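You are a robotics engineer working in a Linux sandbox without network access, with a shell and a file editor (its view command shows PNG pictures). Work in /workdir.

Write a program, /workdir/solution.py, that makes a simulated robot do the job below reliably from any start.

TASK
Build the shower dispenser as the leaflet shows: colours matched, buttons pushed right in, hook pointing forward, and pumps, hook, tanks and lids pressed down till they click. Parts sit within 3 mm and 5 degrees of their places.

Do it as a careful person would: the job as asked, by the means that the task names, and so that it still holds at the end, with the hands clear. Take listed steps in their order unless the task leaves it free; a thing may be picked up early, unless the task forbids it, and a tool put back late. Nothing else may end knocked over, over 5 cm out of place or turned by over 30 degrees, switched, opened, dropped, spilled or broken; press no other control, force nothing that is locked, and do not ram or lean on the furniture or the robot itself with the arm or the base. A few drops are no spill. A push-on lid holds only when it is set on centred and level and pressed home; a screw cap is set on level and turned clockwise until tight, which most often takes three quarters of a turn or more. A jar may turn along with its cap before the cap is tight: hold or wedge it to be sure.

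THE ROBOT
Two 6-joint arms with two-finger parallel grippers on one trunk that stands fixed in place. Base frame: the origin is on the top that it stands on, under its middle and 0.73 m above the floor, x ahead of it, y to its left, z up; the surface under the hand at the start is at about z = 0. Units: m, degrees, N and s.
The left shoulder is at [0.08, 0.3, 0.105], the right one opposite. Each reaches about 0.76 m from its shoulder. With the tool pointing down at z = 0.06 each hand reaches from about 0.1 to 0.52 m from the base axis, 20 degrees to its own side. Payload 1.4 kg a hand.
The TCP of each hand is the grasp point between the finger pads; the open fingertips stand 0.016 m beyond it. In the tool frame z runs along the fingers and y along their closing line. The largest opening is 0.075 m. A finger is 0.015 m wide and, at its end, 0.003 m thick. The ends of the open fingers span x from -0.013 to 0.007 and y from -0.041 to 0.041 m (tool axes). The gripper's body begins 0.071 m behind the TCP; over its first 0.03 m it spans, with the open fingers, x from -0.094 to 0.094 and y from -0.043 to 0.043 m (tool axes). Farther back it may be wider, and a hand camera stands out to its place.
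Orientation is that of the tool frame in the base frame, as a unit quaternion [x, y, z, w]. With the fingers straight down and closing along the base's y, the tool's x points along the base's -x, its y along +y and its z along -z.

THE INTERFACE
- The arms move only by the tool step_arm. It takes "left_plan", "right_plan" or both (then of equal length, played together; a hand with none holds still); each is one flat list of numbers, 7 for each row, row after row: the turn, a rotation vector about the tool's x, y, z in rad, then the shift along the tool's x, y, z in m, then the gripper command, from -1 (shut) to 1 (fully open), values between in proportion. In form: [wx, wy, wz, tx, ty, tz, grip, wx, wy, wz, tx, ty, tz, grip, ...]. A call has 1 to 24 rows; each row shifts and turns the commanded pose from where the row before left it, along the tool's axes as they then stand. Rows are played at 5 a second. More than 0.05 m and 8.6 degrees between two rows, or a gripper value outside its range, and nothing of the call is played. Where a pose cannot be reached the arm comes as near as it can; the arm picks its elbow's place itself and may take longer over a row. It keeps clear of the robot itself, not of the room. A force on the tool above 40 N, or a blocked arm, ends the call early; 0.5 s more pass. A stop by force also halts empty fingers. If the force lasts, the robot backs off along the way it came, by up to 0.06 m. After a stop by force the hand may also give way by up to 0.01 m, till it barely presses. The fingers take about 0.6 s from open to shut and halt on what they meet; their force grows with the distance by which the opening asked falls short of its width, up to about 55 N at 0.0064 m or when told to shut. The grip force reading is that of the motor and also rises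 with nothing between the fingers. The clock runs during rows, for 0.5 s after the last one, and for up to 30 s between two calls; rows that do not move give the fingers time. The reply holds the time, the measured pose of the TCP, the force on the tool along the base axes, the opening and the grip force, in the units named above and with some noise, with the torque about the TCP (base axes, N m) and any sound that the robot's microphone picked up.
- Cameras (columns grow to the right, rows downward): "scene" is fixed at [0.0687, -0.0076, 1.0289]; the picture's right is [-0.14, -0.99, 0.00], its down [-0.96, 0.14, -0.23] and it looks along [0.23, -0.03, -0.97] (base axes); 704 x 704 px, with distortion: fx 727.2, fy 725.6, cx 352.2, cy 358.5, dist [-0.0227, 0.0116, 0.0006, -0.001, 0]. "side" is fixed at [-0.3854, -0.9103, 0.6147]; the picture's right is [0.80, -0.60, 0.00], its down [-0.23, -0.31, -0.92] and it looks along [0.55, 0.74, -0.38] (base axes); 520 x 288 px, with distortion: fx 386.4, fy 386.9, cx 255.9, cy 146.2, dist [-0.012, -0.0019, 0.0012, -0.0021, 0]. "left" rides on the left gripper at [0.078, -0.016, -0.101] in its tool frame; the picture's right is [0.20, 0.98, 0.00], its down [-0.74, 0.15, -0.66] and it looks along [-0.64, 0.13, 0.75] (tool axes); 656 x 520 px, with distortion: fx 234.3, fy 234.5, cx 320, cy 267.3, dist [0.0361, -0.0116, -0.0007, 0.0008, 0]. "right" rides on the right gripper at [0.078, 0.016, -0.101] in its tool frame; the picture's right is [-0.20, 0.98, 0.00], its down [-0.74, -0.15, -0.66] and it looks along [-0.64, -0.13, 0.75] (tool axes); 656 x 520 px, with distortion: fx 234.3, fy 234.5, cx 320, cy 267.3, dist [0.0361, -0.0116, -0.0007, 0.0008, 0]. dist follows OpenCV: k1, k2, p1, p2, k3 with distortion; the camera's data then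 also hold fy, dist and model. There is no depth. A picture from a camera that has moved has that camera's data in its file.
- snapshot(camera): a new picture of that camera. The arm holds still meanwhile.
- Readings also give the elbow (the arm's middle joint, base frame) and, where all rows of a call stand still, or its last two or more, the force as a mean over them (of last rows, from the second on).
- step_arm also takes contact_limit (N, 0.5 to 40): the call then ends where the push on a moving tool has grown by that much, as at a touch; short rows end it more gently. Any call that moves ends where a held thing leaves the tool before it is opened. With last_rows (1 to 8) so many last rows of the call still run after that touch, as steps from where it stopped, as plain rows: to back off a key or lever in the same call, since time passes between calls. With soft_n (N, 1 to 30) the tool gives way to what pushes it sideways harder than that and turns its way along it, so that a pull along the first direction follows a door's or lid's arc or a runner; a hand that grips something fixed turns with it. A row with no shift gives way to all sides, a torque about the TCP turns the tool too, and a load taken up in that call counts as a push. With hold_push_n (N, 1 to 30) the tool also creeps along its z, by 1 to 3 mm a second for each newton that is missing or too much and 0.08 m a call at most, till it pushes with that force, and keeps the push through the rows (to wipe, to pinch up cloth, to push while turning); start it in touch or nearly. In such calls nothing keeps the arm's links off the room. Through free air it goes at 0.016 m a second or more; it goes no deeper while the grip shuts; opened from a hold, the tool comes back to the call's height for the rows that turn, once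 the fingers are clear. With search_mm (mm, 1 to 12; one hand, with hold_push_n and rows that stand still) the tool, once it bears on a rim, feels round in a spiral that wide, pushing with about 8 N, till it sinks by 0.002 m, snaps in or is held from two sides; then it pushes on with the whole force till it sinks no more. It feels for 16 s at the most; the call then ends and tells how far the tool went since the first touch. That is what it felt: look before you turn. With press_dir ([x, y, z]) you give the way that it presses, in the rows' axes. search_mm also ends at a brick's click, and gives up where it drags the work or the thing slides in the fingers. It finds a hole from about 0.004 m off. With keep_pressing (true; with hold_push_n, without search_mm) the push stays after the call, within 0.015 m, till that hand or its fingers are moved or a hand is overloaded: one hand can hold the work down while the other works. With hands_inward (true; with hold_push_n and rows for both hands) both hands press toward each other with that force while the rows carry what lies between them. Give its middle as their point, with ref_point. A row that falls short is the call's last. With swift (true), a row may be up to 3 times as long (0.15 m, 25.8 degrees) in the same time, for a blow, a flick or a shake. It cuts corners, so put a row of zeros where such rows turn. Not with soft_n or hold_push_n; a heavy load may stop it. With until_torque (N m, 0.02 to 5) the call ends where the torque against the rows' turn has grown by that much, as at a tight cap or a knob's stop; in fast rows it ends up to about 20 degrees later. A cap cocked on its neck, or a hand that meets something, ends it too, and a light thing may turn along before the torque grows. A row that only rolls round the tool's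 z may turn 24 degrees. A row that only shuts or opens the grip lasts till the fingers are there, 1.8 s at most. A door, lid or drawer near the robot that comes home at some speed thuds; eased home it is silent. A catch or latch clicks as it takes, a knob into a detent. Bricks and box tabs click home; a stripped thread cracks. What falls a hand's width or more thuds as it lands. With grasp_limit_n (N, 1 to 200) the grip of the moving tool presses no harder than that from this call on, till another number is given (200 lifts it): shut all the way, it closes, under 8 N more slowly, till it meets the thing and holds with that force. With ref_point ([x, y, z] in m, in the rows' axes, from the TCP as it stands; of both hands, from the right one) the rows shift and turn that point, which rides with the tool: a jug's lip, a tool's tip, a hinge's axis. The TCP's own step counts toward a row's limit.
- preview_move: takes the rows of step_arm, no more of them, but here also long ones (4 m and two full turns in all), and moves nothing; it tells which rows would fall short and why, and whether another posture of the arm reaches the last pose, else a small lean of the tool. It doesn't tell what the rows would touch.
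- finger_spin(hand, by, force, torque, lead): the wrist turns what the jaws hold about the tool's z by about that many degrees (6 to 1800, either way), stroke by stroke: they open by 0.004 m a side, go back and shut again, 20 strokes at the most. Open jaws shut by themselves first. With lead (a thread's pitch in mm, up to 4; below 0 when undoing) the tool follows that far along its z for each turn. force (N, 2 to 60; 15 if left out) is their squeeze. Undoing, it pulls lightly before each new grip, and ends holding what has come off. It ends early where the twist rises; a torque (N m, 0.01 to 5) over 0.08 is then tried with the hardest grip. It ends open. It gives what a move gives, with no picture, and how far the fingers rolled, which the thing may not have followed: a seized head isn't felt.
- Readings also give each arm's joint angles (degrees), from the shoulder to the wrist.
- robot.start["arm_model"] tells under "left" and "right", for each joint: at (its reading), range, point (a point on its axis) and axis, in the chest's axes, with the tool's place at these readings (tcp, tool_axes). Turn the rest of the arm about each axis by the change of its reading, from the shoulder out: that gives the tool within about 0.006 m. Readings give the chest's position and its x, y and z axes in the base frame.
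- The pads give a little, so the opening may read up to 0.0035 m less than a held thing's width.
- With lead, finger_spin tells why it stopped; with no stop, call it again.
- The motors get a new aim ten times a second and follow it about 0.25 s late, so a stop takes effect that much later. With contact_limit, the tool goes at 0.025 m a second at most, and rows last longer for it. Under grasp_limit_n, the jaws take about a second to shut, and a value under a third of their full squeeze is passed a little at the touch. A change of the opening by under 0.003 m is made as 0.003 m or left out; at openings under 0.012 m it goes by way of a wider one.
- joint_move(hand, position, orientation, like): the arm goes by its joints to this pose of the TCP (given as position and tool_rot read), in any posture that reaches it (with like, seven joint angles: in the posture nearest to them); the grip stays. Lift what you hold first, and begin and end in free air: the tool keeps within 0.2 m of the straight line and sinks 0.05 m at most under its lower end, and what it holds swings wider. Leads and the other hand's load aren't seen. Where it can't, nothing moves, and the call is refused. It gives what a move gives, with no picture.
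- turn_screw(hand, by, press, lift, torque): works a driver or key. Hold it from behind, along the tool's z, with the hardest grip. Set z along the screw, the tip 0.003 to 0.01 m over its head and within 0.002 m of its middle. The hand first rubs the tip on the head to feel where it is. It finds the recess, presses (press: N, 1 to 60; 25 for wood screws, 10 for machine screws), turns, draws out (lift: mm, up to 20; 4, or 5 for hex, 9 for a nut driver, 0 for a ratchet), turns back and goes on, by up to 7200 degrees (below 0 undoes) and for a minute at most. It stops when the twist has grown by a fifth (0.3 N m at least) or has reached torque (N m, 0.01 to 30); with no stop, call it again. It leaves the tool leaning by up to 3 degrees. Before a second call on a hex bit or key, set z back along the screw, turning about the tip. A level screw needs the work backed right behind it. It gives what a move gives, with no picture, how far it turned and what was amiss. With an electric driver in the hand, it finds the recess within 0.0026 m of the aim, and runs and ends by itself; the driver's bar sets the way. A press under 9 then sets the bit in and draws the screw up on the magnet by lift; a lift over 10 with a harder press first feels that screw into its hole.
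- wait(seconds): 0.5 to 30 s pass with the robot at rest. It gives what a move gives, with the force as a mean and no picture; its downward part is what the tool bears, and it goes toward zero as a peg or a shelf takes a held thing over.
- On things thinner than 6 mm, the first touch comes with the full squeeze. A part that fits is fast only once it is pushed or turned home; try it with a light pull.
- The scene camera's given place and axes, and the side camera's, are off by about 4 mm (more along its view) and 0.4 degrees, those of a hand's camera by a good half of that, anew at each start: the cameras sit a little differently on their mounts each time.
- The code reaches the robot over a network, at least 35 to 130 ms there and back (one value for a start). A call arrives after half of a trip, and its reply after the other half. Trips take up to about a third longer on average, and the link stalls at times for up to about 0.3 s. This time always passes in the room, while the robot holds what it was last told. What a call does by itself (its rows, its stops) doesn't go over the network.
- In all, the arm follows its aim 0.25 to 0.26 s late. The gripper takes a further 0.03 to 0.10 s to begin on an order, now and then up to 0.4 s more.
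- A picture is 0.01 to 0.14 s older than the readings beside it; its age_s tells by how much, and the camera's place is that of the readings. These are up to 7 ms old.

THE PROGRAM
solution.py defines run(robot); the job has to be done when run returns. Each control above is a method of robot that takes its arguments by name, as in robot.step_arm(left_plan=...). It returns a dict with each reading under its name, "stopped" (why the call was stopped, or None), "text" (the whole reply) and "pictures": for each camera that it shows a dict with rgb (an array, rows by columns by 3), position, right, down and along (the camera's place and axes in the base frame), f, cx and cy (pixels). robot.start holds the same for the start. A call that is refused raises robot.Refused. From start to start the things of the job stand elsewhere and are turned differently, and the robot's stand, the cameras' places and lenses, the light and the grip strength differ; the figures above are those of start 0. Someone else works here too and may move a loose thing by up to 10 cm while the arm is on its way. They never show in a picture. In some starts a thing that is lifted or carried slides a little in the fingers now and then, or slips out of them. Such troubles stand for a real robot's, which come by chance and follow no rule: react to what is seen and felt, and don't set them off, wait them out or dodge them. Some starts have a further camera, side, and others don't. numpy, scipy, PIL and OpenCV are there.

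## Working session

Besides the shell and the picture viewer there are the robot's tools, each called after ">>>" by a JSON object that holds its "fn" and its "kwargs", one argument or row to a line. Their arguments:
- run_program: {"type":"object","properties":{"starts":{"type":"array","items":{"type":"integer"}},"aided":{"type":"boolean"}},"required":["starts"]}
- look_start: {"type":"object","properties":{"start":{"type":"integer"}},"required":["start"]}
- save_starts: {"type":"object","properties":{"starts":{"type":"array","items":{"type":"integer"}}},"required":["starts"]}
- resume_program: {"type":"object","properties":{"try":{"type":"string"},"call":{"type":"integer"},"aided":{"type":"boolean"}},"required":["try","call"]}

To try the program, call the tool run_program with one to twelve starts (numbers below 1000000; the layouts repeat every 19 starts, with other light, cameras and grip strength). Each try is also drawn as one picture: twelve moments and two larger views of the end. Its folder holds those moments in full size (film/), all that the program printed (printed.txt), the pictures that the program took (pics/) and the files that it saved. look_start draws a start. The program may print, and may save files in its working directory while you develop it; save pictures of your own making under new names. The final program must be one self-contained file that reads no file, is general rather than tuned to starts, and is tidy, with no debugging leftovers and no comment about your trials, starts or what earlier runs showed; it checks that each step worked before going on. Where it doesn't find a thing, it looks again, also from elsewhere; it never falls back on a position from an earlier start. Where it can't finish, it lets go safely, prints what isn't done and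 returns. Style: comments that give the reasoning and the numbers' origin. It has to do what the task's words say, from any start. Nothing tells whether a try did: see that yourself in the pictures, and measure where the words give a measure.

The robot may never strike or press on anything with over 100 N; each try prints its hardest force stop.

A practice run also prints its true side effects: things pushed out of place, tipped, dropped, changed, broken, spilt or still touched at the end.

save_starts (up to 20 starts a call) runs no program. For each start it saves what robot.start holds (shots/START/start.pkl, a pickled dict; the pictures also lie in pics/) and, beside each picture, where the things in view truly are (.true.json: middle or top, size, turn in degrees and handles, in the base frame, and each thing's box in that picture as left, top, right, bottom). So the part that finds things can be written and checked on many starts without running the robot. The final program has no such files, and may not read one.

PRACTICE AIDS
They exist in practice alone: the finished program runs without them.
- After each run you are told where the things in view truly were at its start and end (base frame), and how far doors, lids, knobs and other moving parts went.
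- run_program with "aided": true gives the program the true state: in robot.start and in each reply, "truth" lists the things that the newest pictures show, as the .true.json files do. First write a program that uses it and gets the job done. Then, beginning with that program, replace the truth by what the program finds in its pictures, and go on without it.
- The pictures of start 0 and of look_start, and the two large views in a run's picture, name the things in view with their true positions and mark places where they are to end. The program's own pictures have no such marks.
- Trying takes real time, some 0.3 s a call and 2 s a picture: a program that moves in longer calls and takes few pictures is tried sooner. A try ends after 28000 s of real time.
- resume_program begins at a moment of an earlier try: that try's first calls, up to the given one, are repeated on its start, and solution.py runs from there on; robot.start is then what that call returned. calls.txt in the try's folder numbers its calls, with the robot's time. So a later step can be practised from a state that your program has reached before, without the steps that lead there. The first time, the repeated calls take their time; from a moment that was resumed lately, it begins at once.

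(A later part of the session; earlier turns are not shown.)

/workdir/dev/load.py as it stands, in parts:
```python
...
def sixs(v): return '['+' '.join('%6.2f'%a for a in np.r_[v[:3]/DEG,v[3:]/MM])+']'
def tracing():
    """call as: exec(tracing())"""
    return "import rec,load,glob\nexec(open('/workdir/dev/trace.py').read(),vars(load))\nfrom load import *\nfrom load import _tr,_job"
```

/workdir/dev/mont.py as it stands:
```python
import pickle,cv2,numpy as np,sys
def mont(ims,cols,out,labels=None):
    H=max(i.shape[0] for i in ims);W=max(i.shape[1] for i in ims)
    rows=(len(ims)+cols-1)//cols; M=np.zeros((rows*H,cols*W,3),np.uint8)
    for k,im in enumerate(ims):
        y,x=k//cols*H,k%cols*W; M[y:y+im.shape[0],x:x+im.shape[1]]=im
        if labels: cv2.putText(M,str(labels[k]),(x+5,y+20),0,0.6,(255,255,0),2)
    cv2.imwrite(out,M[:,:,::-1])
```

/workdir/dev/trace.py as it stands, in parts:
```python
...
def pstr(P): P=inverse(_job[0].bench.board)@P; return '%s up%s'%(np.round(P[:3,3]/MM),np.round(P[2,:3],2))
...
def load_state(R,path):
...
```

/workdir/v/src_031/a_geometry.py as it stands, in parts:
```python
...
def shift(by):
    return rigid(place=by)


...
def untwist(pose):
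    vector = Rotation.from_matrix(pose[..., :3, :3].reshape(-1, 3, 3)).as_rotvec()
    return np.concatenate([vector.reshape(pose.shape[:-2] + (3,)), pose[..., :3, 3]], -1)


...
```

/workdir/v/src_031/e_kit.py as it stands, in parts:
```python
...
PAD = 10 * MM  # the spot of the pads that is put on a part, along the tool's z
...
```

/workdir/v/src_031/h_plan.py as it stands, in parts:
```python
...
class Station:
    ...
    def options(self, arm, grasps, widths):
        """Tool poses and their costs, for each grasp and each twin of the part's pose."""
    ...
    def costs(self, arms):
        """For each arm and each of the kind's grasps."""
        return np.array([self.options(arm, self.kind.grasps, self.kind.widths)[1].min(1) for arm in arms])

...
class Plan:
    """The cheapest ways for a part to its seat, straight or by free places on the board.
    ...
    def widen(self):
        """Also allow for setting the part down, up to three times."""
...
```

```bash
cd /workdir; cat src/e_kit.py; cat dev/trace.py
```

```text
# --------------------------------------------------------------------------
# The kit: how each kind of part can lie, can be held, and goes in.
# --------------------------------------------------------------------------

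PAD = 10 * MM  # the spot of the pads that is put on a part, along the tool's z
UPRIGHT, ON_BACK, UPSIDE_DOWN = about(Y, np.array([0, 90, 180]) * DEG)
ON_LEFT, ON_RIGHT = about(X, np.array([-90, 90]) * DEG)
FLIPS = spin(np.pi * np.array([0 * X, X, Y, Z]))  # the turns after which a box fills the same room


class Kind:
    """Lengths are given in mm, and turns in degrees.

    boxes:  corners of the boxes that the part fills, its main one first
    twins:  the turns that leave it the same
    rests:  how it can lie, each with the turn about z after which that repeats, and a cost
            for being set down so: none for the usual ways, much for those that it only falls in
    grips:  closing axis, point between the pads, and a cost for being less good
    seat:   its middle when home, in the body's frame, with y counted from its column
    way:    the direction in which it goes in
    travel: how far it goes in
    entries: the ways to put it in, the best first: how much of its travel it goes in
            the fingers, and the points by which it comes, counted back from the mouth
    stays:  how far it must be in to stay when it is let go
    slack:  how far beside its seat the play and the chamfers still guide it in
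    """

    def __init__(self, name, shape, boxes, twins, rests, grips, seat, way, travel, entries, stays, slack):
        self.name, self.shape, self.twins, self.rests = name, shape, twins, rests
        self.corners = shape(COLOURS[0]).corners
        self.boxes = [box(*corners) for corners in boxes]
        self.half, self.way = self.boxes[0][1], way
        self.seat, self.travel = np.multiply(seat, MM), travel * MM
        self.stays, self.slack = stays * MM, slack * MM
        self.entries = [(depth * MM, np.multiply(lead, MM)) for depth, lead in entries]
        self.nose = way * (abs(way) @ self.half)  # the middle of the end that goes in first
        self.balls = np.vstack([self.fill(*one) for one in self.boxes])
        holds, known = [], np.zeros((0, 4, 4))
        for axis, point, cost in grips:
            facing = rigid(np.array([np.cross(axis, np.roll(axis, 1)), axis, np.roll(axis, 1)]).T)
            width = 2 * self.half @ abs(axis)
            for angle in np.arange(0, 360, 10) * DEG:
                grasp = shift(np.multiply(point, MM)) @ facing @ about(Y, angle) @ shift(-PAD * Z)
                gaps = box_gaps(carry(grasp, hand_points(width + 2 * MM)), HAND_BALLS[:, 3], self.boxes)
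                if gaps.min() > 0.5 * MM and (abs(known - grasp).max((1, 2)) > 1e-4).all():
                    holds.append((grasp, width, cost))
                    known = np.vstack([known, twins @ grasp])
        self.grasps, self.widths, self.costs = (np.array(column) for column in zip(*holds))

    @staticmethod
    def fill(pose, half):
        """Balls that fill a box."""
        count = np.ceil(half / (14 * MM))
        middles = np.array(list(itertools.product(*((2 * np.arange(n) + 1) / n - 1 for n in count))))
        return np.c_[carry(pose, middles * half), np.full(len(middles), 0.85 * length(half / count))]

    def nearest_rest(self, pose):
        """The part's own axis that would point up if it settled from a pose, and that rest's cost."""
        ups = np.array([rest[2, :3] @ twin[:3, :3].T for rest, *_ in self.rests for twin in self.twins])
        best = (ups @ pose[2, :3]).argmax()
        return ups[best], self.rests[best // len(self.twins)][2]

    def lying(self, rest, period, step):
        """It rests this way at the origin, turned in steps."""
        return shift(-carry(rest, self.corners)[:, 2].min() * Z) @ about(Z, np.arange(0, period, step) * DEG) @ rest


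def turns(count):
    return about(Z, np.arange(count) * 2 * np.pi / count)


PUMP = Kind("pump", lambda _: pump_shape(), [([-12, -12, -23], [12, 12, 23])], turns(24),
            rests=[(ON_BACK, 360, 0), (UPRIGHT, 1, 0)],
            grips=[(X, (0, 0, 0), 0), (Z, (0, 0, 0), 0.5), (-Z, (0, 0, 0), 0.5)],
            seat=(HOLE_X, 0, 55), way=-Z, travel=30, entries=[(10, [(0, 0, 25)])], stays=5, slack=2)
BUTTON = Kind("button", button_shape, [([-19, -18, -11], [19, 18, 11])], FLIPS,
              rests=[(UPRIGHT, 180, 0), (ON_BACK, 180, 0.1), (ON_LEFT, 180, 0.1)],
              grips=[(Y, (-12, 0, 0), 0), (Y, (-14, 0, 5), 0.6), (Y, (-16, 0, 8), 1.5),
                     (X, (0, 0, 0), 0), (Z, (0, 0, 0), 0.1)],
              seat=(-37.5, 0, WINDOW_Z - 0.4), way=X, travel=22, stays=11.5, slack=1.7,
              entries=[(depth, [(-back, 0, 0), (-back, 0, 25)]) for depth, back in ((19, 17), (16, 10), (14, 9))])
HOOK = Kind("hook", lambda _: hook_shape(),
            [([-12, -8, -22], [12, 8, 22]), ([-33, -3, 9], [-12, 3, 15]), ([-37, -3, 9], [-28, 3, 25])],
            turns(1), rests=[(ON_LEFT, 360, 0), (ON_RIGHT, 360, 0), (UPRIGHT, 360, 0), (ON_BACK, 360, 0.1),
                             (about(Y, -58 * DEG), 360, np.inf), (about(Y, 176 * DEG), 360, np.inf)],  # on its wire
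            grips=[(way * axis, point, cost) for way in (1, -1) for axis, point, cost in
                   ((Y, (0, 0, 8), 0), (X, (0, 3, -3), 0.1), (X, (0, -3, -3), 0.1), (Z, (2, 0, 0), 0.2))],
            seat=(SLOT[0], SLOT[1], 60), way=-Z, travel=24, stays=4, slack=1.5,
            entries=[(depth, [(0, 0, 25)]) for depth in (14, 8)])
# Let go on its slot's rim, the hook falls forward between the rims till its wire is on the deck.
TOPPLED = shift(np.array([-7, 0, 14.4]) * MM) @ about(Y, -40 * DEG)
TANK = Kind("tank", tank_shape, [([-27, -27, -47.5], [27, 27, 47.5])], turns(4),
            rests=[(ON_BACK, 360, 0), (UPRIGHT, 90, 0), (UPSIDE_DOWN, 90, 0.1)],
            grips=[(X, (0, 0, z), cost) for z, cost in ((-28, 0.2), (-8, 0.05), (12, 0), (32, 0.05))],
            seat=(HOLE_X, 0, DECK + 47.5), way=-Z, travel=16, stays=8, slack=4,
            # The arm may sag by 8 mm on the way, and the tank's edge must pass over the nozzle.
            entries=[(16, [(-12, 0, high), (-65, 0, high + 6)]) for high in (20, 12)])
LID = Kind("lid", lid_shape, [([-27, -27, -9], [27, 27, 9])], turns(4),
           rests=[(UPRIGHT, 90, 0), (UPSIDE_DOWN, 90, np.inf), (ON_BACK, 360, 6)],
           grips=[(X, (0, 0, 6), 0), (X, (0, 0, 0), 1.5)],
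           seat=(HOLE_X, 0, DECK + 98), way=-Z, travel=6, entries=[(4, [(0, 0, 22)])], stays=2, slack=2.3)
STEPS = (PUMP, BUTTON, HOOK, TANK, LID)  # the leaflet's order; its step 1 stands in the jig


class Part:
    def __init__(self, kind, colour=None):
        self.kind, self.colour, self.shape = kind, colour, kind.shape(colour)
        self.name = f"{colour} {kind.name}" if colour else kind.name
        self.pose = None     # None while it is held or not found
        self.seat = None     # the seat that it has been put into
        self.home = self.held = self.handled = self.jolted = False
        self.bias = 0        # how much better a button must look turned by 90 degrees to be believed so
        self.attempts = self.presses = 0
        self.tried = collections.Counter()  # how often each way to get at it has been chosen
        self.felt = 0        # how proud of its seat it felt at the last push

    def askew(self):
        """By how much it is turned in its seat. Only a tank can be, as it sits on a round nozzle."""
        return untwist(inverse(self.seat) @ self.pose)[2] * (self.kind is TANK)

    def seen_in(self, seat, pose):
        """If it has toppled there, it counts as loose, and is taken anew."""
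        self.pose, self.seat = pose, seat if between(seat[:3, 2], pose[:3, 2]) < 20 * DEG else None

    def arrive(self):
        self.home, self.pose = True, self.seat @ about(Z, self.askew())

    def boxes(self):
        return [(self.pose @ pose, half) for pose, half in self.kind.boxes]

    def corners(self):
        return carry(self.pose, self.shape.corners)
import os,pickle,time,traceback,functools
from rec import Rec
np.set_printoptions(suppress=True,linewidth=200,precision=2)
def sixs(v): return '['+' '.join('%5.2f'%a for a in np.r_[v[:3]/DEG,v[3:]/MM])+']'
_tr=[None,None]
def T(*a):
    r=_tr[1]; line=('%4d %6.1f '%(r.n,r.time) if r is not None else '')+' '.join(str(x) for x in a)
    if _tr[0] is None: print(line)
    else: _tr[0].write(line+'\n'); _tr[0].flush()
def wrap(cls,name,before=None,after=None):
    f=getattr(cls,name)
    @functools.wraps(f)
    def g(*a,**k):
        c=before(*a,**k) if before else None; t=time.process_time()
        r=f(*a,**k)
        if after: after(r,c,time.process_time()-t,*a,**k)
        return r
    setattr(cls,name,g)
_loc=[]
wrap(Bench,'locate',after=lambda r,c,t,*a:_loc.append(r))
wrap(Job,'register',before=lambda s,arm,v:(_loc.clear(),arm.tool())[1],after=lambda r,c,t,s,arm,v:T('  reg',arm.hand,r,'%.2f/%d x%d'%(_loc[-1].score,_loc[-1].count,len(_loc)),sixs(untwist(inverse(c)@arm.tool())),'%.1fs'%t))
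def true_of(p,P):
    """the true entry nearest to pose P, with its centre in the program's frame"""
    R=_tr[1]
    if R is None or not R.truth: return None
    nm={'pump':'pump unit','hook':'flannel hook'}.get(p.kind.name)
    c=[t for t in R.truth if t['name']==nm or (p.colour and t['name'].startswith(p.colour) and t['name'].endswith(p.kind.name))]
    B=[t for t in R.start['truth'] if t['name']=='dispenser body'][0]['centre']
    ctr=carry(inverse(_job[0].bench.board)@P,np.array([[-0.0125,0,0.0015]])*(p.kind is HOOK))[0]
    c=[(np.array(t['centre'])-[B[0],B[1],0],t) for t in c]
    if not c: return None
    x,t=min(c,key=lambda a:length(a[0]-ctr))
    return 'true %s tilt %s yaw %s, est-true %s'%(np.round(x/MM),t['tilt'],t['yaw'],np.round((ctr-x)/MM,1))
_job=[None]
def rel(P): return sixs(untwist(inverse(_job[0].bench.board)@P))
def pstr(P): P=inverse(_job[0].bench.board)@P; return '%s up%s'%(np.round(P[:3,3]/MM),np.round(P[2,:3],2))
wrap(Job,'find_in_hand',before=lambda s,arm,v,f:arm.grasp,after=lambda r,c,t,s,arm,v,f:T('  hand %.2f/%d'%(s.debug.score,s.debug.count),sixs(untwist(shift(-PAD*Z)@inverse(arm.grasp)@c@shift(PAD*Z))),'gap %.1f'%(arm.gap/MM)))
wrap(Job,'look',after=lambda r,c,t,s,arm,*a,**k:arm.part is not None and T('   ',true_of(arm.part,arm.tool()@inverse(arm.grasp))))
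wrap(Arm,'settle',before=lambda s,*a:_tr[1].n,after=lambda r,c,t,s,g,b,ax,p,w:T('  settle x%d'%(_tr[1].n-c),'%.1f'%(s.aside(g,ax,p)/MM),sixs(untwist(inverse(g)@s.tool()))))
wrap(Arm,'nose_in',after=lambda r,c,t,s,g,*a:T('  glide',(s.tool()[:3,3]-g[:3,3])/MM,'F',s.force))
wrap(Arm,'set_fingers',after=lambda r,c,t,s,g,**k:T('  fingers %.1f -> %.1f'%(g/MM,s.gap/MM),_tr[1].last[s.hand+'_grip_force']))
wrap(Plan,'pick',after=lambda r,c,t,s,*a,**k:T(' pick',s.part.name,pstr(s.part.pose),'cost %.1f'%r[0],r[1].hand,'lean %.0f'%(np.arccos(np.clip(-r[2][2,2],-1,1))/DEG),'w%.0f'%(s.kind.widths[r[3]]/MM),'%.1fs'%t,true_of(s.part,s.part.pose)))
wrap(Plan,'place',after=lambda r,c,t,s,arm:T(' place','SEAT%.0f'%(r.depth/MM) if r.seat is not None else 'stage',pstr(r.pose),'lean %.0f'%(np.arccos(np.clip(-(r.pose@arm.grasp)[2,2],-1,1))/DEG)))
wrap(Bench,'review',after=lambda r,c,t,s,v,close:T('  review',close,'lost',[p.name for p in r],'missing',[p.name for p in s.parts if p.pose is None and not p.held],'%.1fs'%t))
def odd(r):
    return ' | '.join(l for l in r['text'].split('\n') if not l.startswith(('time','left_','right_','chest','left joints','right joints','truth','stops so far','head pan')))
wrap(Arm,'take',after=lambda r,c,t,s,rep:odd(rep) and _tr[1] is not None and T('  TEXT',odd(rep)[:400]))
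def save_state(job,arm=None):
    R=job.robot; parts=job.bench.parts
    os.makedirs('st',exist_ok=True); st=dict(arm=None if arm is None else job.arms.index(arm),scene=job.scene,rng=job.rng,bench={k:v for k,v in vars(job.bench).items() if k not in('parts','debug')},
        parts=[{k:v for k,v in vars(p).items() if k not in('kind','shape','debug','tried')} for p in parts],
        arms=[{k:(parts.index(v) if k=='part' and v is not None else v) for k,v in vars(a).items() if k!='robot'} for a in job.arms],start=R.start.get('truth'))
    pickle.dump(st,open('st/%s_%d.pkl'%('state' if arm is None else 'look',R.n),'wb'))
def load_state(R,path):
    st=pickle.load(open(path,'rb')); job=Job.__new__(Job); job.robot=R; job.bench=Bench(); job.scene=st['scene']; job.rng=st['rng']; job.searches=job.setbacks=0
    vars(job.bench).update(st['bench']); job.bench.board=st['bench'].get('board',job.bench.body)
    for p,d in zip(job.bench.parts,st['parts']): vars(p).update(d)
    job.arms=[]
    for d in st['arms']:
        a=Arm.__new__(Arm); a.pops=a.unseen=a.landings=0; vars(a).update(d); a.robot=R
        if a.part is not None: a.part=job.bench.parts[a.part]
        job.arms.append(a)
    for a,o in zip(job.arms,job.arms[::-1]): a.neighbour=o.outline(o.parked)
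    R.start=dict(R.start,truth=st['start']); _job[0]=job; job.looker=None if st.get('arm') is None else job.arms[st['arm']]
    return job
wrap(Job,'look',before=lambda s,arm,*a,**k:save_state(s,arm))
wrap(Arm,'bear',after=lambda r,c,t,s,g,w,p,F:T('  bear %.0f'%length(F),(carry(s.tool(),p[None])-carry(g,p[None]))[0]/MM,'F',s.force,'lag %.1f'%(abs(s.aim-s.q).max()/DEG)))
wrap(Job,'measure',after=lambda r,c,t,s,p,v:T('  measure %.1f %.2f/%d'%(r/MM,s.debug.score,s.debug.count),sixs(untwist(inverse(p.seat)@p.pose)),true_of(p,p.pose)))
wrap(Job,'sink',before=lambda s,arm,st,*a:T(' gate',sixs(untwist(inverse(shift(st.out*(st.depth+3*MM))@a[0]@inverse(arm.grasp))@arm.tool()@inverse(arm.grasp)))),after=lambda r,c,t,s,arm,st,*a:T(' sink',r,((arm.tool()@inverse(arm.grasp))[:3,3]-st.pose[:3,3])/MM))
wrap(Job,'best_push',after=lambda r,c,t,s,p:T(' push',p.name,r.arm.hand,'cost %.1f lean %.0f'%(r.cost,between(r.tool[:3,2],-Z)/DEG),'%.1fs'%t))
wrap(Job,'look_at',before=lambda s,spot,*a:T(' look_at',np.round(carry(inverse(s.bench.body),spot[None])[0]/MM)))
wrap(Job,'pursue',before=lambda s,plan,cost:cost+REGRASP*plan.part.tried['take']>6 and T(' unblock',plan.part.name,'%.1f'%cost))
wrap(Job,'shove',before=lambda s,p,arm,poses,by:T('SHOVE',p.name,pstr(p.pose),arm.hand,by/MM))
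wrap(Bench,'on_top',after=lambda r,c,t,s,v,p:T(' on_top',p.name,p.pose is not None,s.debug and ('%.2f/%d %s'%(s.debug.score,s.debug.count,pstr(s.debug.pose)),true_of(p,s.debug.pose))))
wrap(Part,'arrive',after=lambda r,c,t,s:T('HOME',s.name,true_of(s,s.pose)))
wrap(Job,'report',before=lambda s,tr:T('TROUBLE',tr,'' if isinstance(tr,Trouble) else traceback.format_exc()))
wrap(Job,'advance',before=lambda s,w:(save_state(s),T('ADVANCE',[p.name for p in w])))
wrap(Bench,'follow_body',after=lambda r,c,t,s,v:(s.body is not s.board or s.debug[1].score>s.debug[0].score+0.04) and T('  BODY',s.body is not s.board,'%.2f %.2f'%(s.debug[0].score,s.debug[1].score),rel(s.debug[1].pose@shift(0.012*Z))))
```

```bash
cd /workdir; sed -n 280,300p src/i_job.py; bash dev/tr.sh 032_start1127 335 440 | grep -E "pick|place|TROUBLE|ADVANCE|unblock|SHOVE|HOME|hand |fingers" | head -90
```

```text
            arm.settle(shift((here.clear(tool) - 15 * MM) * Z) @ tool, 15 * MM * Z, Z, PAD * Z, 1.3 * MM)
            arm.glide(tool, 6 * MM)
            miss = untwist(inverse(tool) @ arm.tool())
            arm.set_fingers(0)
            if not -5 * MM < arm.gap - width < 3 * MM:
                raise Trouble(f"the fingers did not close on the {part.name}")
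            if part.kind is BUTTON and width > 30 * MM:  # the pads give by 0.7 mm
                felt = (36 if arm.gap < 36.3 * MM else 38) * MM
                part.pose = part.pose @ turns(4)[int(abs(felt - width) > MM)]
                part.bias, width = 1, felt
            # The pads centre and square the part, so only the rest of the miss stays.
            arm.grasp = inverse(part.pose) @ tool @ twist(miss * [0, 1, 0, 1, 0, 1])
            arm.part, arm.width, arm.taken_at, arm.unseen, arm.landings = part, width, tool, 0, 0
            part.pose, part.held, part.handled = None, True, True
            arm.glide(self.hover(arm, here, tool, arm.load()))
        self.look(arm, doubtful=self.bench.may_lean(part, here.pose))
        return arm

    def shove(self, part, arm, poses, by):
        self.park(but=arm)
        arm.opening, pose = 0, part.pose
336 pick green button [-105 246 23] up[-0 0 1] cost 11.6 left lean 40 w38 true [-105 246 23] tilt 0 yaw -176.0, est-true [0.4 0.3 -0.1]
336 unblock green button 11.6
336 pick green button [-105 246 23] up[-0 0 1] cost 11.6 left lean 40 w38 true [-105 246 23] tilt 0 yaw -176.0, est-true [0.4 0.3 -0.1]
336 pick green button [-105 246 23] up[-0 0 1] cost 11.6 left lean 40 w38 true [-105 246 23] tilt 0 yaw -176.0, est-true [0.4 0.3 -0.1]
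336 pick green button [-105 246 23] up[-0 0 1] cost 11.6 left lean 40 w38 true [-105 246 23] tilt 0 yaw -176.0, est-true [0.4 0.3 -0.1]
336 pick green button [-105 246 23] up[-0 0 1] cost 10.9 left lean 40 w38 true [-105 246 23] tilt 0 yaw -176.0, est-true [0.4 0.3 -0.1]
336 pick green button [-105 246 23] up[-0 0 1] cost 11.1 left lean 40 w38 true [-105 246 23] tilt 0 yaw -176.0, est-true [0.4 0.3 -0.1]
336 pick green button [-105 246 23] up[-0 0 1] cost 11.6 left lean 40 w38 true [-105 246 23] tilt 0 yaw -176.0, est-true [0.4 0.3 -0.1]
336 pick green button [-105 246 23] up[-0 0 1] cost 11.6 left lean 40 w38 true [-105 246 23] tilt 0 yaw -176.0, est-true [0.4 0.3 -0.1]
339 pick green button [-104 246 23] up[-0 -0 1] cost 11.0 left lean 40 w38 true [-105 246 23] tilt 0 yaw -176.0, est-true [0.7 -0 -0.3]
343 fingers 0.0 -> 36.9 54.0
345 hand 0.93/34 [-0.11 -0.51 0.13 -1.69 0.06 1.65] gap 36.9
345 place stage [110 330 23] up[0 0 1] lean 40
348 hand 0.86/34 [0.15 -0.04 -0.24 -0.14 0.04 0.13] gap 36.9
351 fingers 45.0 -> 45.0 0.0
352 pick green button [110 330 23] up[0 0 1] cost 4.8 left lean 20 w36 true [108 329 23] tilt 0 yaw -61.0, est-true [2 1 0]
355 pick green button [109 328 23] up[-0 -0 1] cost 4.2 left lean 20 w36 true [108 329 23] tilt 0 yaw -61.0, est-true [1.2 -0.6 -0.2]
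359 fingers 0.0 -> 34.8 53.9
361 hand 0.72/42 [0.14 0.55 -0.23 -1.17 0.04 0.54] gap 34.8
361 place stage [-100 -40 23] up[0 0 1] lean 21
364 hand 0.71/42 [-0.03 0.33 -0.23 -0.23 0.06 -0.09] gap 34.8
367 fingers 43.0 -> 42.9 0.1
368 pick green button [-100 -40 23] up[0 0 1] cost 4.8 left lean 20 w36 true [-103 -41 23] tilt 0 yaw -150.0, est-true [3 1 0]
370 pick green button [-102 -41 23] up[-0 0 1] cost 4.2 left lean 20 w36 true [-103 -41 23] tilt 0 yaw -150.0, est-true [0.7 -0.4 -0.2]
374 fingers 0.0 -> 35.1 53.6
376 hand 0.77/42 [0.10 1.72 -0.27 -0.81 0.15 -0.88] gap 35.1
376 place stage [-100 -40 23] up[0 0 1] lean 22
378 hand 0.80/42 [0.16 -0.43 0.19 0.33 -0.05 -0.70] gap 35.1
381 fingers 43.0 -> 43.2 0.0
382 pick green button [-100 -40 23] up[0 0 1] cost 4.8 left lean 20 w36 true [-103 -42 23] tilt 0 yaw -151.0, est-true [3 2 0]
384 pick green button [-102 -42 23] up[-0 0 1] cost 4.2 left lean 20 w36 true [-103 -42 23] tilt 0 yaw -151.0, est-true [0.5 0.3 -0.1]
389 fingers 0.0 -> 35.1 54.2
391 hand 0.78/42 [0.02 1.61 0.00 -1.31 0.01 -0.41] gap 35.1
391 place stage [-100 -40 23] up[0 0 1] lean 21
393 hand 0.78/42 [0.28 -0.32 0.02 0.10 -0.14 -0.24] gap 35.1
396 fingers 43.0 -> 43.2 0.1
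397 ADVANCE ['green button']
400 pick green button [-100 -40 23] up[0 0 1] cost 4.8 left lean 20 w36 true [-102 -40 23] tilt 0 yaw -152.0, est-true [2 -0 0]
400 unblock green button 4.8
400 pick green button [-100 -40 23] up[0 0 1] cost 4.8 left lean 20 w36 true [-102 -40 23] tilt 0 yaw -152.0, est-true [2 -0 0]
400 pick green button [-100 -40 23] up[0 0 1] cost 4.8 left lean 20 w36 true [-102 -40 23] tilt 0 yaw -152.0, est-true [2 -0 0]
400 pick green button [-100 -40 23] up[0 0 1] cost 4.8 left lean 20 w36 true [-102 -40 23] tilt 0 yaw -152.0, est-true [2 -0 0]
400 pick green button [-100 -40 23] up[0 0 1] cost 4.8 left lean 20 w36 true [-102 -40 23] tilt 0 yaw -152.0, est-true [2 -0 0]
400 pick green button [-100 -40 23] up[0 0 1] cost 4.8 left lean 20 w36 true [-102 -40 23] tilt 0 yaw -152.0, est-true [2 -0 0]
403 pick green button [-102 -40 23] up[-0 0 1] cost 4.2 left lean 20 w36 true [-102 -40 23] tilt 0 yaw -152.0, est-true [0.4 -0.2 -0]
407 fingers 0.0 -> 35.1 54.0
409 hand 0.79/42 [-0.01 1.77 0.06 -1.32 0.11 -0.86] gap 35.1
409 place stage [-100 -40 23] up[0 0 1] lean 22
411 hand 0.80/41 [0.13 -0.60 0.22 0.19 0.03 -0.33] gap 35.1
414 fingers 43.0 -> 43.2 0.1
415 pick green button [-100 -40 23] up[0 0 1] cost 4.8 left lean 20 w36 true [-103 -41 23] tilt 0 yaw -151.0, est-true [3 1 0]
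417 pick green button [-103 -41 23] up[-0 0 1] cost 4.2 left lean 20 w36 true [-103 -41 23] tilt 0 yaw -151.0, est-true [0.4 0 -0.1]
420 fingers 0.0 -> 35.1 54.2
422 hand 0.73/41 [0.11 0.88 -0.27 -0.87 0.00 -0.87] gap 35.1
422 place stage [-100 -40 23] up[0 0 1] lean 21
424 hand 0.79/41 [0.25 0.15 -0.30 0.27 -0.11 -0.47] gap 35.1
427 fingers 43.0 -> 43.2 0.1
428 pick green button [-100 -40 23] up[0 0 1] cost 4.8 left lean 20 w36 true [-102 -41 23] tilt 0 yaw -151.0, est-true [2 1 0]
430 pick green button [-101 -41 23] up[-0 0 1] cost 4.2 left lean 20 w36 true [-102 -41 23] tilt 0 yaw -151.0, est-true [0.7 -0 -0.2]
434 fingers 0.0 -> 35.1 54.2
436 hand 0.73/42 [0.08 1.01 -0.27 -0.81 0.07 -0.43] gap 35.1
436 place stage [-100 -40 23] up[0 0 1] lean 21
438 hand 0.81/42 [0.12 0.32 -0.05 0.39 0.07 -0.73] gap 35.1
```

```bash
cd /workdir; cat dev/load.py; ls runs/032_start1127/st | grep -E "_(37|38|39|40)[0-9]\.pkl"; sed -n 1,60p dev/ghost2.py
```

```text
import glob,os,pickle,json,time,sys
_src=''.join(open(f).read() for f in sorted(glob.glob('/workdir/src/*.py')))
open('/tmp/core_%d.py'%os.getuid(),'w').write(_src)
exec(compile(_src,'/tmp/core_%d.py'%os.getuid(),'exec'))
from mont import mont
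np.set_printoptions(suppress=True,linewidth=170,precision=2)
def read_pose(r,h): return rigid(Rotation.from_quat(r[h+'_tool_rot']).as_matrix(),r[h+'_position'])
def overlay(view,items,s=2,crop=None,solids=(),gamma=0.8):
    im=cv2.resize((255*(view.rgb/255)**gamma).astype(np.uint8),None,fx=s,fy=s,interpolation=cv2.INTER_CUBIC); U=[]
    for k,(sh,T) in enumerate(items):
        _,_,px,_=view.edges(sh,T,solids); U.append(px)
        for u in px: cv2.circle(im,tuple(np.round(((u+.5)*s-.5)*16).astype(int)),14,(255,0,0) if k==0 else (255,255,0),-1,cv2.LINE_AA,4)
    if crop and len(U[0]):
        c=(U[0].min(0)+U[0].max(0))/2*s; x,y=np.clip(c-crop/2,0,np.array(im.shape[1::-1])-crop).astype(int); im=im[y:y+crop,x:x+crop]
    return im
def sixs(v): return '['+' '.join('%6.2f'%a for a in np.r_[v[:3]/DEG,v[3:]/MM])+']'
def tracing():
    """call as: exec(tracing())"""
    return "import rec,load,glob\nexec(open('/workdir/dev/trace.py').read(),vars(load))\nfrom load import *\nfrom load import _tr,_job"
look_375.pkl
look_377.pkl
look_383.pkl
look_390.pkl
look_392.pkl
look_402.pkl
look_408.pkl
state_397.pkl
"""abstract run of the decision logic on made-up layouts: python3 ghost2.py FROM TO [v]"""
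from load import *
import rec,load,traceback,copy
exec(open('trace.py').read().split("_loc=[]")[0]+'\n'+'def load_state'+open('trace.py').read().split('def load_state')[1].split("wrap(Job,'look'")[0].replace('_job[0]=job;',''),vars(load)); from load import *
from multiprocessing import Pool
class R0:
    start={}; Refused=KeyError
def bases():
    out={}
    for d in sorted(glob.glob('../runs/02[789]_start*')+glob.glob('../runs/030_start*')):
        n=int(d.split('start')[1]); f=sorted(glob.glob(d+'/st/state_*.pkl'),key=lambda f:int(f.split('_')[-1][:-4]))[0]
        j=load_state(R0(),f)
        if n not in(1133,1135) and all(p.pose is not None for p in j.bench.parts): out[n%19]=f
    return [out[k] for k in sorted(out)]
B=bases()
def layout(seed):
    rng=np.random.default_rng(seed); job=load_state(R0(),B[seed%len(B)]); b=job.bench
    if seed<len(B): return job
    pool=[load_state(R0(),f).bench for f in B]; order=sorted(b.parts,key=lambda p:-p.kind.half.prod())
    for p in b.parts: p.pose=None
    for p in order:
        for t in range(3000):
            o=pool[rng.integers(len(pool))]; c=[q for q in o.parts if q.name==p.name]; q=c[rng.integers(len(c))]
            P=b.board@inverse(o.board)@q.pose; up=p.kind.nearest_rest(P)[0]
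            P=rigid(P[:3,:3]); w=P[:3,:3]@up; P=about(Z,rng.uniform(0,6.3))@spin(unit(np.cross(w,Z)+1e-12)*np.arccos(min(w[2],1)))@P
            xy=(b.board@inverse(o.board)@q.pose)[:3,3]*[1,1,0]+rng.normal(size=3)*[0.02,0.02,0]
            P=shift(xy)@P; C=carry(P,p.shape.corners); h=b.height(xy)[0]
            if b.height(carry(P,0.8*p.shape.corners)).max()>h: continue
            P=shift((h-C[:,2].min())*Z)@P; balls=p.kind.balls
            if box_gaps(carry(P,balls[:,:3]),balls[:,3],b.obstacles()[2:]).min()>-1.5*MM: p.pose=P; break
    return job
LOG=[]
def note(*a): LOG.append(' '.join(str(x) for x in a))
def put(s,q): s.q=s.aim=s.wanted=np.array(q,float); s.way=np.zeros(6)
Arm.follow=lambda s,path:put(s,path[-1]); Arm.travel=lambda s,w:put(s,w[-1]); Arm.ease=lambda s:None
Arm.settle=lambda s,g,back,*a:(s.nose_in(shift(back)@g,8*MM),s.nose_in(g,5*MM))
def bear(s,g,w,p,F): s.clicks+=length(F)>15; return 0
Arm.bear=bear
J=[None]
def fingers(s,gap):
    s.opening=s.gap=np.clip(gap,0,FULL_GAP)
    if gap==0:
        f=sys._getframe(1).f_locals; s.gap=(f['width'] if 'width' in f else f['push'].width)-0.7*MM
Arm.set_fingers=fingers
Job.look=lambda s,arm,doubtful=False:None; Job.survey=lambda s:s.park(); Bench.review=lambda s,v,c:[]
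Job.begin=lambda s:None; Job.inspect=lambda s:None
def measure(s,p,v): return (p.seat[:3,3]-p.pose[:3,3])@p.seat[:3,:3]@p.kind.way*(not p.presses)
Job.measure=measure
def search(s,w):
    for p in w:
        if p.pose is None: p.pose=p.true
Job.search=search
wrap(Job,'lose',before=lambda s,p,why:setattr(p,'true',p.pose))
def ps(job,P): P=inverse(job.bench.board)@P; return '%s up%s'%(np.round(P[:3,3]/MM),np.round(P[2,:3],1))
wrap(Job,'report',before=lambda s,t:note('TROUBLE',t,'' if isinstance(t,Trouble) else traceback.format_exc())); 
import builtins; load.print=lambda *a:None
wrap(Job,'pursue',before=lambda s,plan,c:note('pursue',plan.part.name,ps(s,plan.part.pose),'%.1f'%c))
wrap(Job,'shove',before=lambda s,p,a,poses,by:note('SHOVE',p.name,by/MM))
wrap(Job,'deliver',after=lambda r,c,t,s,plan,arm:note('  put',plan.part.name,arm.hand,'seat' if r.seat is not None else ('ASIDE ' if plan.keep_free is not None else 'stage ')+ps(s,r.pose)))
def one(seed):
```

```bash
cd /workdir; cat src/g_arm.py
```

```text
# --------------------------------------------------------------------------
# Driving an arm whose joints have friction and whose readings are off.
# --------------------------------------------------------------------------

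READY = np.array([0, -10, 75, 75, 0, 0]) * DEG
PLAY = np.array([0.25, 0.6, 0.5, 0.6, 0.55, 0.38]) * DEG  # friction stops a joint so far short
BACKLASH = np.array([0.17, 0, 0, 0, 0, 0]) * DEG          # the base trails its motor by this
# What the readings may be off by: each joint, the base's place, and each joint
# once more for the part that changes with the posture.
ERRORS = np.r_[np.array([2, 2, 2, 3, 3, 4]) * DEG, np.array([9, 9, 3]) * MM, np.full(6, 0.25 * DEG)]
SQUEEZE = 60  # N; in a lighter grip the parts swivel at a touch
UPPER_ARM_BOXES = [box([-46, -46, -30], [46, 46, 0]), box([-34, -28, 0], [34, 28, 264])]


class Trouble(Exception):
    """A step went wrong: the job looks again and plans anew."""


class Arm:
    """Joint angles q are those of the readings; poses are true ones, in the bench's frame."""

    def __init__(self, robot, hand):
        self.robot, self.hand = robot, hand
        self.stand = np.array([0.06, 0.3 * SIDE[hand], 0.105])
        self.parked = READY + [100 * DEG * SIDE[hand], 0, 0, 0, 0, 0]
        self.clicks = self.pops = 0      # of catches, heard as they took and as they let go
        self.shunned = np.zeros((0, 6))  # postures that it failed to reach
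        self.take(robot.start)
        self.mount = inverse(forward(self.stand, self.q)) @ given_pose(robot.start["pictures"][hand])
        self.errors, self.doubt, self.seen_at = np.zeros(15), np.diag(ERRORS ** 2), self.q
        self.aim, self.wanted = self.q.copy(), self.q.copy()  # as commanded, and as meant
        self.way, self.play, self.sag = np.zeros(6), PLAY.copy(), np.zeros(6)
        self.opening, self.neighbour = FULL_GAP, []  # the latter: boxes round the other arm, parked
        # What it holds, how wide that is, the tool's pose in that part's frame, and where it took it.
        self.part = self.width = self.grasp = self.taken_at = None
        self.unseen = self.landings = 0  # looks in a row that missed that part; tries to set it down

    # ----- Where it is

    def take(self, reply):
        def read(name):
            return reply[f"{self.hand}_{name}"]
        turn = Rotation.from_quat(read("tool_rot")).as_matrix()
        self.q = solve(self.stand, rigid(turn, read("position")))
        self.gap, self.force = read("finger_gap"), np.array(read("wrist_force"))
        heard = reply["text"].partition("heard:")[2]
        self.clicks += "snap" in heard or "click" in heard
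        self.pops += "pop" in heard

    @property
    def base(self):
        return self.stand + self.errors[6:9]

    @property
    def offset(self):
        return self.errors[:6] + self.errors[9:]

    def tool(self):
        return forward(self.base, self.q + self.offset - BACKLASH * self.way)

    def solve(self, poses):
        return solve(self.base, poses) - self.offset

    def is_parked(self):
        return abs(self.wanted - self.parked).max() < DEG

    def load(self):
        """The balls of what it holds, in the tool frame."""
        if self.part is None:
            return NO_LOAD
        balls = self.part.kind.balls
        return np.c_[carry(inverse(self.grasp), balls[:, :3]), balls[:, 3]]

    def gaps(self, q, gap, boxes, load=NO_LOAD):
        """Between the arm, with a load, and each box; last, its own upper arm."""
        load = np.vstack([load, [*self.mount[:3, 3], CAMERA_RADIUS]])
        points, radii = arm_balls(self.base, q + self.offset, gap, load)
        front = len(HAND_BALLS) + len(load)
        upper = links(self.base, q + self.offset)[0]
        own = box_gaps(carry(inverse(upper), points[..., :front, :]), radii[:front], UPPER_ARM_BOXES)
        return np.concatenate([box_gaps(points, radii, boxes), own.min(-1, keepdims=True)], -1)

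    def outline(self, q):
        """Boxes round this arm, for the other one to keep clear of."""
        upper, fore, _, tool = links(self.base, q + self.offset)
        return [box([-50, -50, -40], [50, 50, 310], upper), box([-50, -50, 0], [50, 50, 330], fore),
                box([-100, -60, -210], [100, 60, 20], tool)]

    # ----- Learning its errors (a Kalman filter)

    def slopes(self):
        """The tool's twist for a change of each error."""
        joints = jacobian(self.q + self.offset)
        return np.hstack([joints, np.vstack([np.zeros((3, 3)), self.tool()[:3, :3].T]), joints])

    def uncertainty(self):
        """Of the tool's pose. What was learnt of another posture fades within some 25 degrees."""
        keep = np.r_[np.ones(9), np.full(6, np.exp(-length(self.q - self.seen_at) / (25 * DEG)))]
        self.errors, self.seen_at = self.errors * keep, self.q
        self.doubt = self.doubt * np.outer(keep, keep) + np.diag((1 - keep ** 2) * ERRORS ** 2)
        return np.sqrt(np.diag(self.slopes() @ self.doubt @ self.slopes().T))

    def learn(self, tool, weight):
        """Take in where a picture puts the tool."""
        # Edge samples err alike, so the fit is half as sure as it reckons.
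        noise = 4 * np.linalg.inv(weight + np.diag(spread(20, 100) ** -2.0)) + np.diag(spread(0.03, 0.1) ** 2)
        before = self.errors
        for _ in range(3):
            slopes = self.slopes()
            gain = self.doubt @ slopes.T @ np.linalg.inv(slopes @ self.doubt @ slopes.T + noise)
            miss = untwist(inverse(self.tool()) @ tool) + slopes @ (self.errors - before)
            self.errors = before + gain @ miss
        self.doubt = self.doubt - gain @ slopes @ self.doubt

    # ----- Moving

    def send(self, aims, **options):
        """Play commanded joint angles as rows."""
        chain = [self.aim]
        for aim in aims:  # rows may be 0.05 m and 8.6 degrees long
            far, turn = apart(forward(self.stand, chain[-1]), forward(self.stand, aim))
            chain += list(np.linspace(chain[-1], aim, int(max(far / 0.046, turn / (8 * DEG))) + 2)[1:])
        poses = forward(self.stand, chain)
        rows = np.c_[untwist(inverse(poses[:-1]) @ poses[1:]),
                     np.full(len(chain) - 1, 2 * self.opening / FULL_GAP - 1)]
        for first in range(0, len(rows), 24):
            plan = {f"{self.hand}_plan": rows[first:first + 24].ravel().tolist()}
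            reply = self.robot.step_arm(**plan, **options)
            self.take(reply)
            self.aim = chain[min(first + 24, len(rows))]
            if reply["stopped"] or "out of reach" in reply["text"]:
                self.give_up(f"was stopped ({reply['stopped'] or 'out of reach'})")

    def give_up(self, why):
        """Aim where the arm stands. Rows are relative, so only joint_move can make sure of that."""
        if "left the tool" not in why:
            self.shunned = np.vstack([self.shunned, self.wanted])
        self.aim, self.wanted, self.sag = self.q.copy(), self.q.copy(), np.zeros(6)
        pose = forward(self.stand, self.q)
        with contextlib.suppress(self.robot.Refused):
            self.take(self.robot.joint_move(hand=self.hand, position=pose[:3, 3].tolist(),
                                            orientation=Rotation.from_matrix(pose[:3, :3]).as_quat().tolist()))
        raise Trouble(f"the {self.hand} arm {why}")

    def follow(self, path):
        """Lead each joint by its play, the way it is going, so that it keeps to the path."""
        aims = []
        for q in list(path) + [path[-1]]:
            self.way = np.clip(self.way + (q - self.wanted) / (0.15 * DEG), -1, 1)
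            self.wanted = q
            aims.append(q + self.sag + self.way * (self.play + BACKLASH))
        self.send(aims)

    def shortfall(self):
        """Of each joint after a move through free air, from which its play is learnt."""
        miss = self.wanted + BACKLASH * self.way - self.q
        far, turn = apart(*forward(self.stand, [self.q, self.q + miss + self.sag]))
        if far > 18 * MM or turn > 4 * DEG:
            self.give_up("is held up")
        self.play = np.clip(self.play + 0.12 * miss * self.way, PLAY / 2, PLAY * 2.5)
        return miss

    def travel(self, waypoints):
        """Straight in the joints, halting at each corner, as the arm lags by a row or more."""
        path, self.sag = [], np.zeros(6)
        for a, b in zip([self.wanted, *waypoints], waypoints):
            poses = forward(self.stand, np.linspace(a, b, 11))
            far, turn = apart(poses[:-1], poses[1:])
            count = int(10 * max(far.max() / 0.03, turn.max() / (6.5 * DEG))) + 3
            share = np.linspace(0, 1, count + 1)[1:, None]
            path += list(a + (b - a) * (share + share ** 2 * (3 - 2 * share)) / 2) + [b]
        self.follow(path)
        self.shortfall()

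    def aimed(self):
        return forward(self.base, self.wanted + self.offset)

    def line(self, start, goal, step):
        """Joint angles along a straight move of the tool."""
        six = untwist(inverse(start) @ goal)
        count = int(max(length(six[3:]) / step, length(six[:3]) / (3 * DEG))) + 1
        path = self.solve(start @ twist(np.linspace(0, 1, count + 1)[:, None] * six))
        if limit_gap(path).min() < -1.5 * DEG:
            raise Trouble(f"the {self.hand} arm cannot reach along a straight move")
        return path

    def nose_in(self, goal, step):
        """Go straight toward a pose, as far as things let the tool."""
        self.follow(self.line(self.aimed(), goal, step)[1:])

    def glide(self, goal, step=8 * MM):
        """Go straight to a pose through free air, where friction leaves the tool 1 cm short at most."""
        self.nose_in(goal, step)
        if apart(self.tool(), goal)[0] > 15 * MM:
            self.give_up("is held up")

    def aside(self, goal, axis, point):
        """By how much a point of the tool is beside its place, seen along an axis."""
        return across((carry(self.tool(), point[None]) - carry(goal, point[None]))[0], axis)

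    def settle(self, goal, back, axis, point, within):
        """Come to a pose from `back` of it, again and again until a point is well in line.

        A joint at rest sticks and then jumps, so small corrections fail. A run-up that
        takes every joint the same way each time ends within some 0.7 mm, and can be aimed.
        """
        for tries in range(8):
            path = self.line(shift(back) @ goal, goal, 5 * MM)
            last = path[-1] - path[-2]
            way = np.where(abs(last) > 0.1 * DEG, np.sign(last), np.where(self.way < 0, -1, 1))
            lazy = abs(path[-1] - path[0]) < 0.7 * DEG
            start = np.where(lazy, path[-1] - 0.7 * DEG * way, path[0])
            lead_in = self.line(self.aimed(), shift(back) @ goal, 8 * MM)
            self.follow([*lead_in[1:-1], start, start, *np.where(lazy, path[-1], path)])
            self.sag += self.shortfall() / (1.5 + tries / 2)
            if self.aside(goal, axis, point) < within * (1 + tries / 8):
                break

    def bear(self, goal, way, point, force):
        """Push with a point of the tool, from as far as it has got on its line to a goal.

        A command set deeper would bend the soft wrist and push sideways. Leading each
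        joint by its share of the load keeps the tool straight and the force true.
        Returns how far beyond the goal the tool has got.
        """
        def beyond():
            return (self.tool()[:3, 3] - goal[:3, 3]) @ way

        self.wanted = self.line(self.aimed(), shift(way * (beyond() + MM)) @ goal, 1)[-1]
        lead = leads(self.wanted + self.offset, point, force)
        aim = self.wanted + self.sag + lead * min(1, MOST_LEAD / abs(lead).max())
        self.send([*np.linspace(self.aim, aim, 4)[1:], aim, aim])
        return beyond()

    def ease(self):
        """Take the push off where the tool stands."""
        self.wanted, self.sag = self.q.copy(), np.zeros(6)
        self.send(np.linspace(self.aim, self.wanted, 4)[1:])

    def set_fingers(self, gap):
        """With a limit, even one above their full force, the fingers shut gently."""
        self.opening = np.clip(gap, 0, FULL_GAP)
        self.send([self.aim] * (5 if gap else 8), grasp_limit_n=SQUEEZE)
```

```bash
cd /workdir/dev; cat > t90.py <<'E'
from load import *
exec(tracing())
class R0:
    start={}; Refused=KeyError
for f in ('look_375','look_377','look_390','look_392'):
    job=load_state(R0(),'../runs/032_start1127/st/%s.pkl'%f); arm=job.looker; p=arm.part
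    plan=Plan(job.bench,job.arms,p); plan.widen()
    print(f,p.name,arm.hand,sixs(untwist(arm.grasp@shift(PAD*Z))))
    for s in plan.goals:
        print('  goal',s.depth,s.ahead,s.options(arm,arm.grasp[None],np.array([arm.width]))[1][0], s.costs(job.arms).min(1))
    c=np.array([s.options(arm,arm.grasp[None],np.array([arm.width]))[1][0].min()+s.ahead for s in plan.stages]); k=c.argsort()[:4]
    print('  stages',[(pstr(plan.stages[i].pose),round(c[i],2),round(plan.stages[i].ahead,2)) for i in k])
    print('  held',np.sort(plan.held+p.kind.costs,1)[:,:6])
E
python3 t90.py
```

```text
look_375 green button left [-177.31  0.00 31.03 16.07  0.00  8.43]
  goal 0.019 0 [ inf  inf  inf 3.05] [3.19 3.95]
  goal 0.016 2 [inf inf inf inf] [4.04 4.11]
  goal 0.014 4 [inf inf inf inf] [2.91 2.88]
  stages [('[-100.  -40.   23.] up[0. 0. 1.]', np.float64(6.45), np.float64(6.37)), ('[-100.  -40.   23.] up[0. 0. 1.]', np.float64(6.48), np.float64(6.39)), ('[-100.  -40.   23.] up[0. 0. 1.]', np.float64(6.51), np.float64(6.41)), ('[-110.   50.   23.] up[0. 0. 1.]', np.float64(6.52), np.float64(6.42))]
  held [[4.44 4.69 4.69 5.24 5.39 5.56]
 [4.48 4.75 5.22 5.45 5.55 6.21]]
look_377 green button left [176.67 -0.39 -33.65 16.50  0.15  7.31]
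  goal 0.019 0 [inf inf inf inf] [3.19 3.95]
  goal 0.016 2 [inf inf inf inf] [4.04 4.11]
  goal 0.014 4 [inf inf inf inf] [2.91 2.88]
  stages [('[-100.  -40.   23.] up[0. 0. 1.]', np.float64(6.47), np.float64(6.37)), ('[-100.  -40.   23.] up[0. 0. 1.]', np.float64(6.5), np.float64(6.39)), ('[-110.   50.   23.] up[0. 0. 1.]', np.float64(6.53), np.float64(6.42)), ('[-100.  -40.   23.] up[0. 0. 1.]', np.float64(6.54), np.float64(6.41))]
  held [[4.44 4.69 4.69 5.24 5.39 5.56]
 [4.48 4.75 5.22 5.45 5.55 6.21]]
look_390 green button left [-177.35  0.00 30.75 16.13  0.00  7.91]
  goal 0.019 0 [ inf  inf  inf 3.21] [3.19 3.95]
  goal 0.016 2 [inf inf inf inf] [4.04 4.11]
  goal 0.014 4 [inf inf inf inf] [2.91 2.88]
  stages [('[-100.  -40.   23.] up[0. 0. 1.]', np.float64(6.45), np.float64(6.37)), ('[-100.  -40.   23.] up[0. 0. 1.]', np.float64(6.48), np.float64(6.39)), ('[-100.  -40.   23.] up[0. 0. 1.]', np.float64(6.52), np.float64(6.41)), ('[-110.   50.   23.] up[0. 0. 1.]', np.float64(6.52), np.float64(6.42))]
  held [[4.44 4.69 4.69 5.24 5.39 5.56]
 [4.48 4.75 5.22 5.45 5.55 6.21]]
look_392 green button left [176.89  0.01 -33.24 17.20  0.01  7.05]
  goal 0.019 0 [inf inf inf inf] [3.19 3.95]
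  goal 0.016 2 [inf inf inf inf] [4.04 4.11]
  goal 0.014 4 [inf inf inf inf] [2.91 2.88]
  stages [('[-100.  -40.   23.] up[0. 0. 1.]', np.float64(6.46), np.float64(6.37)), ('[-100.  -40.   23.] up[0. 0. 1.]', np.float64(6.51), np.float64(6.39)), ('[-110.   50.   23.] up[0. 0. 1.]', np.float64(6.53), np.float64(6.42)), ('[-100.  -40.   23.] up[0. 0. 1.]', np.float64(6.55), np.float64(6.41))]
  held [[4.44 4.69 4.69 5.24 5.39 5.56]
 [4.48 4.75 5.22 5.45 5.55 6.21]]
```

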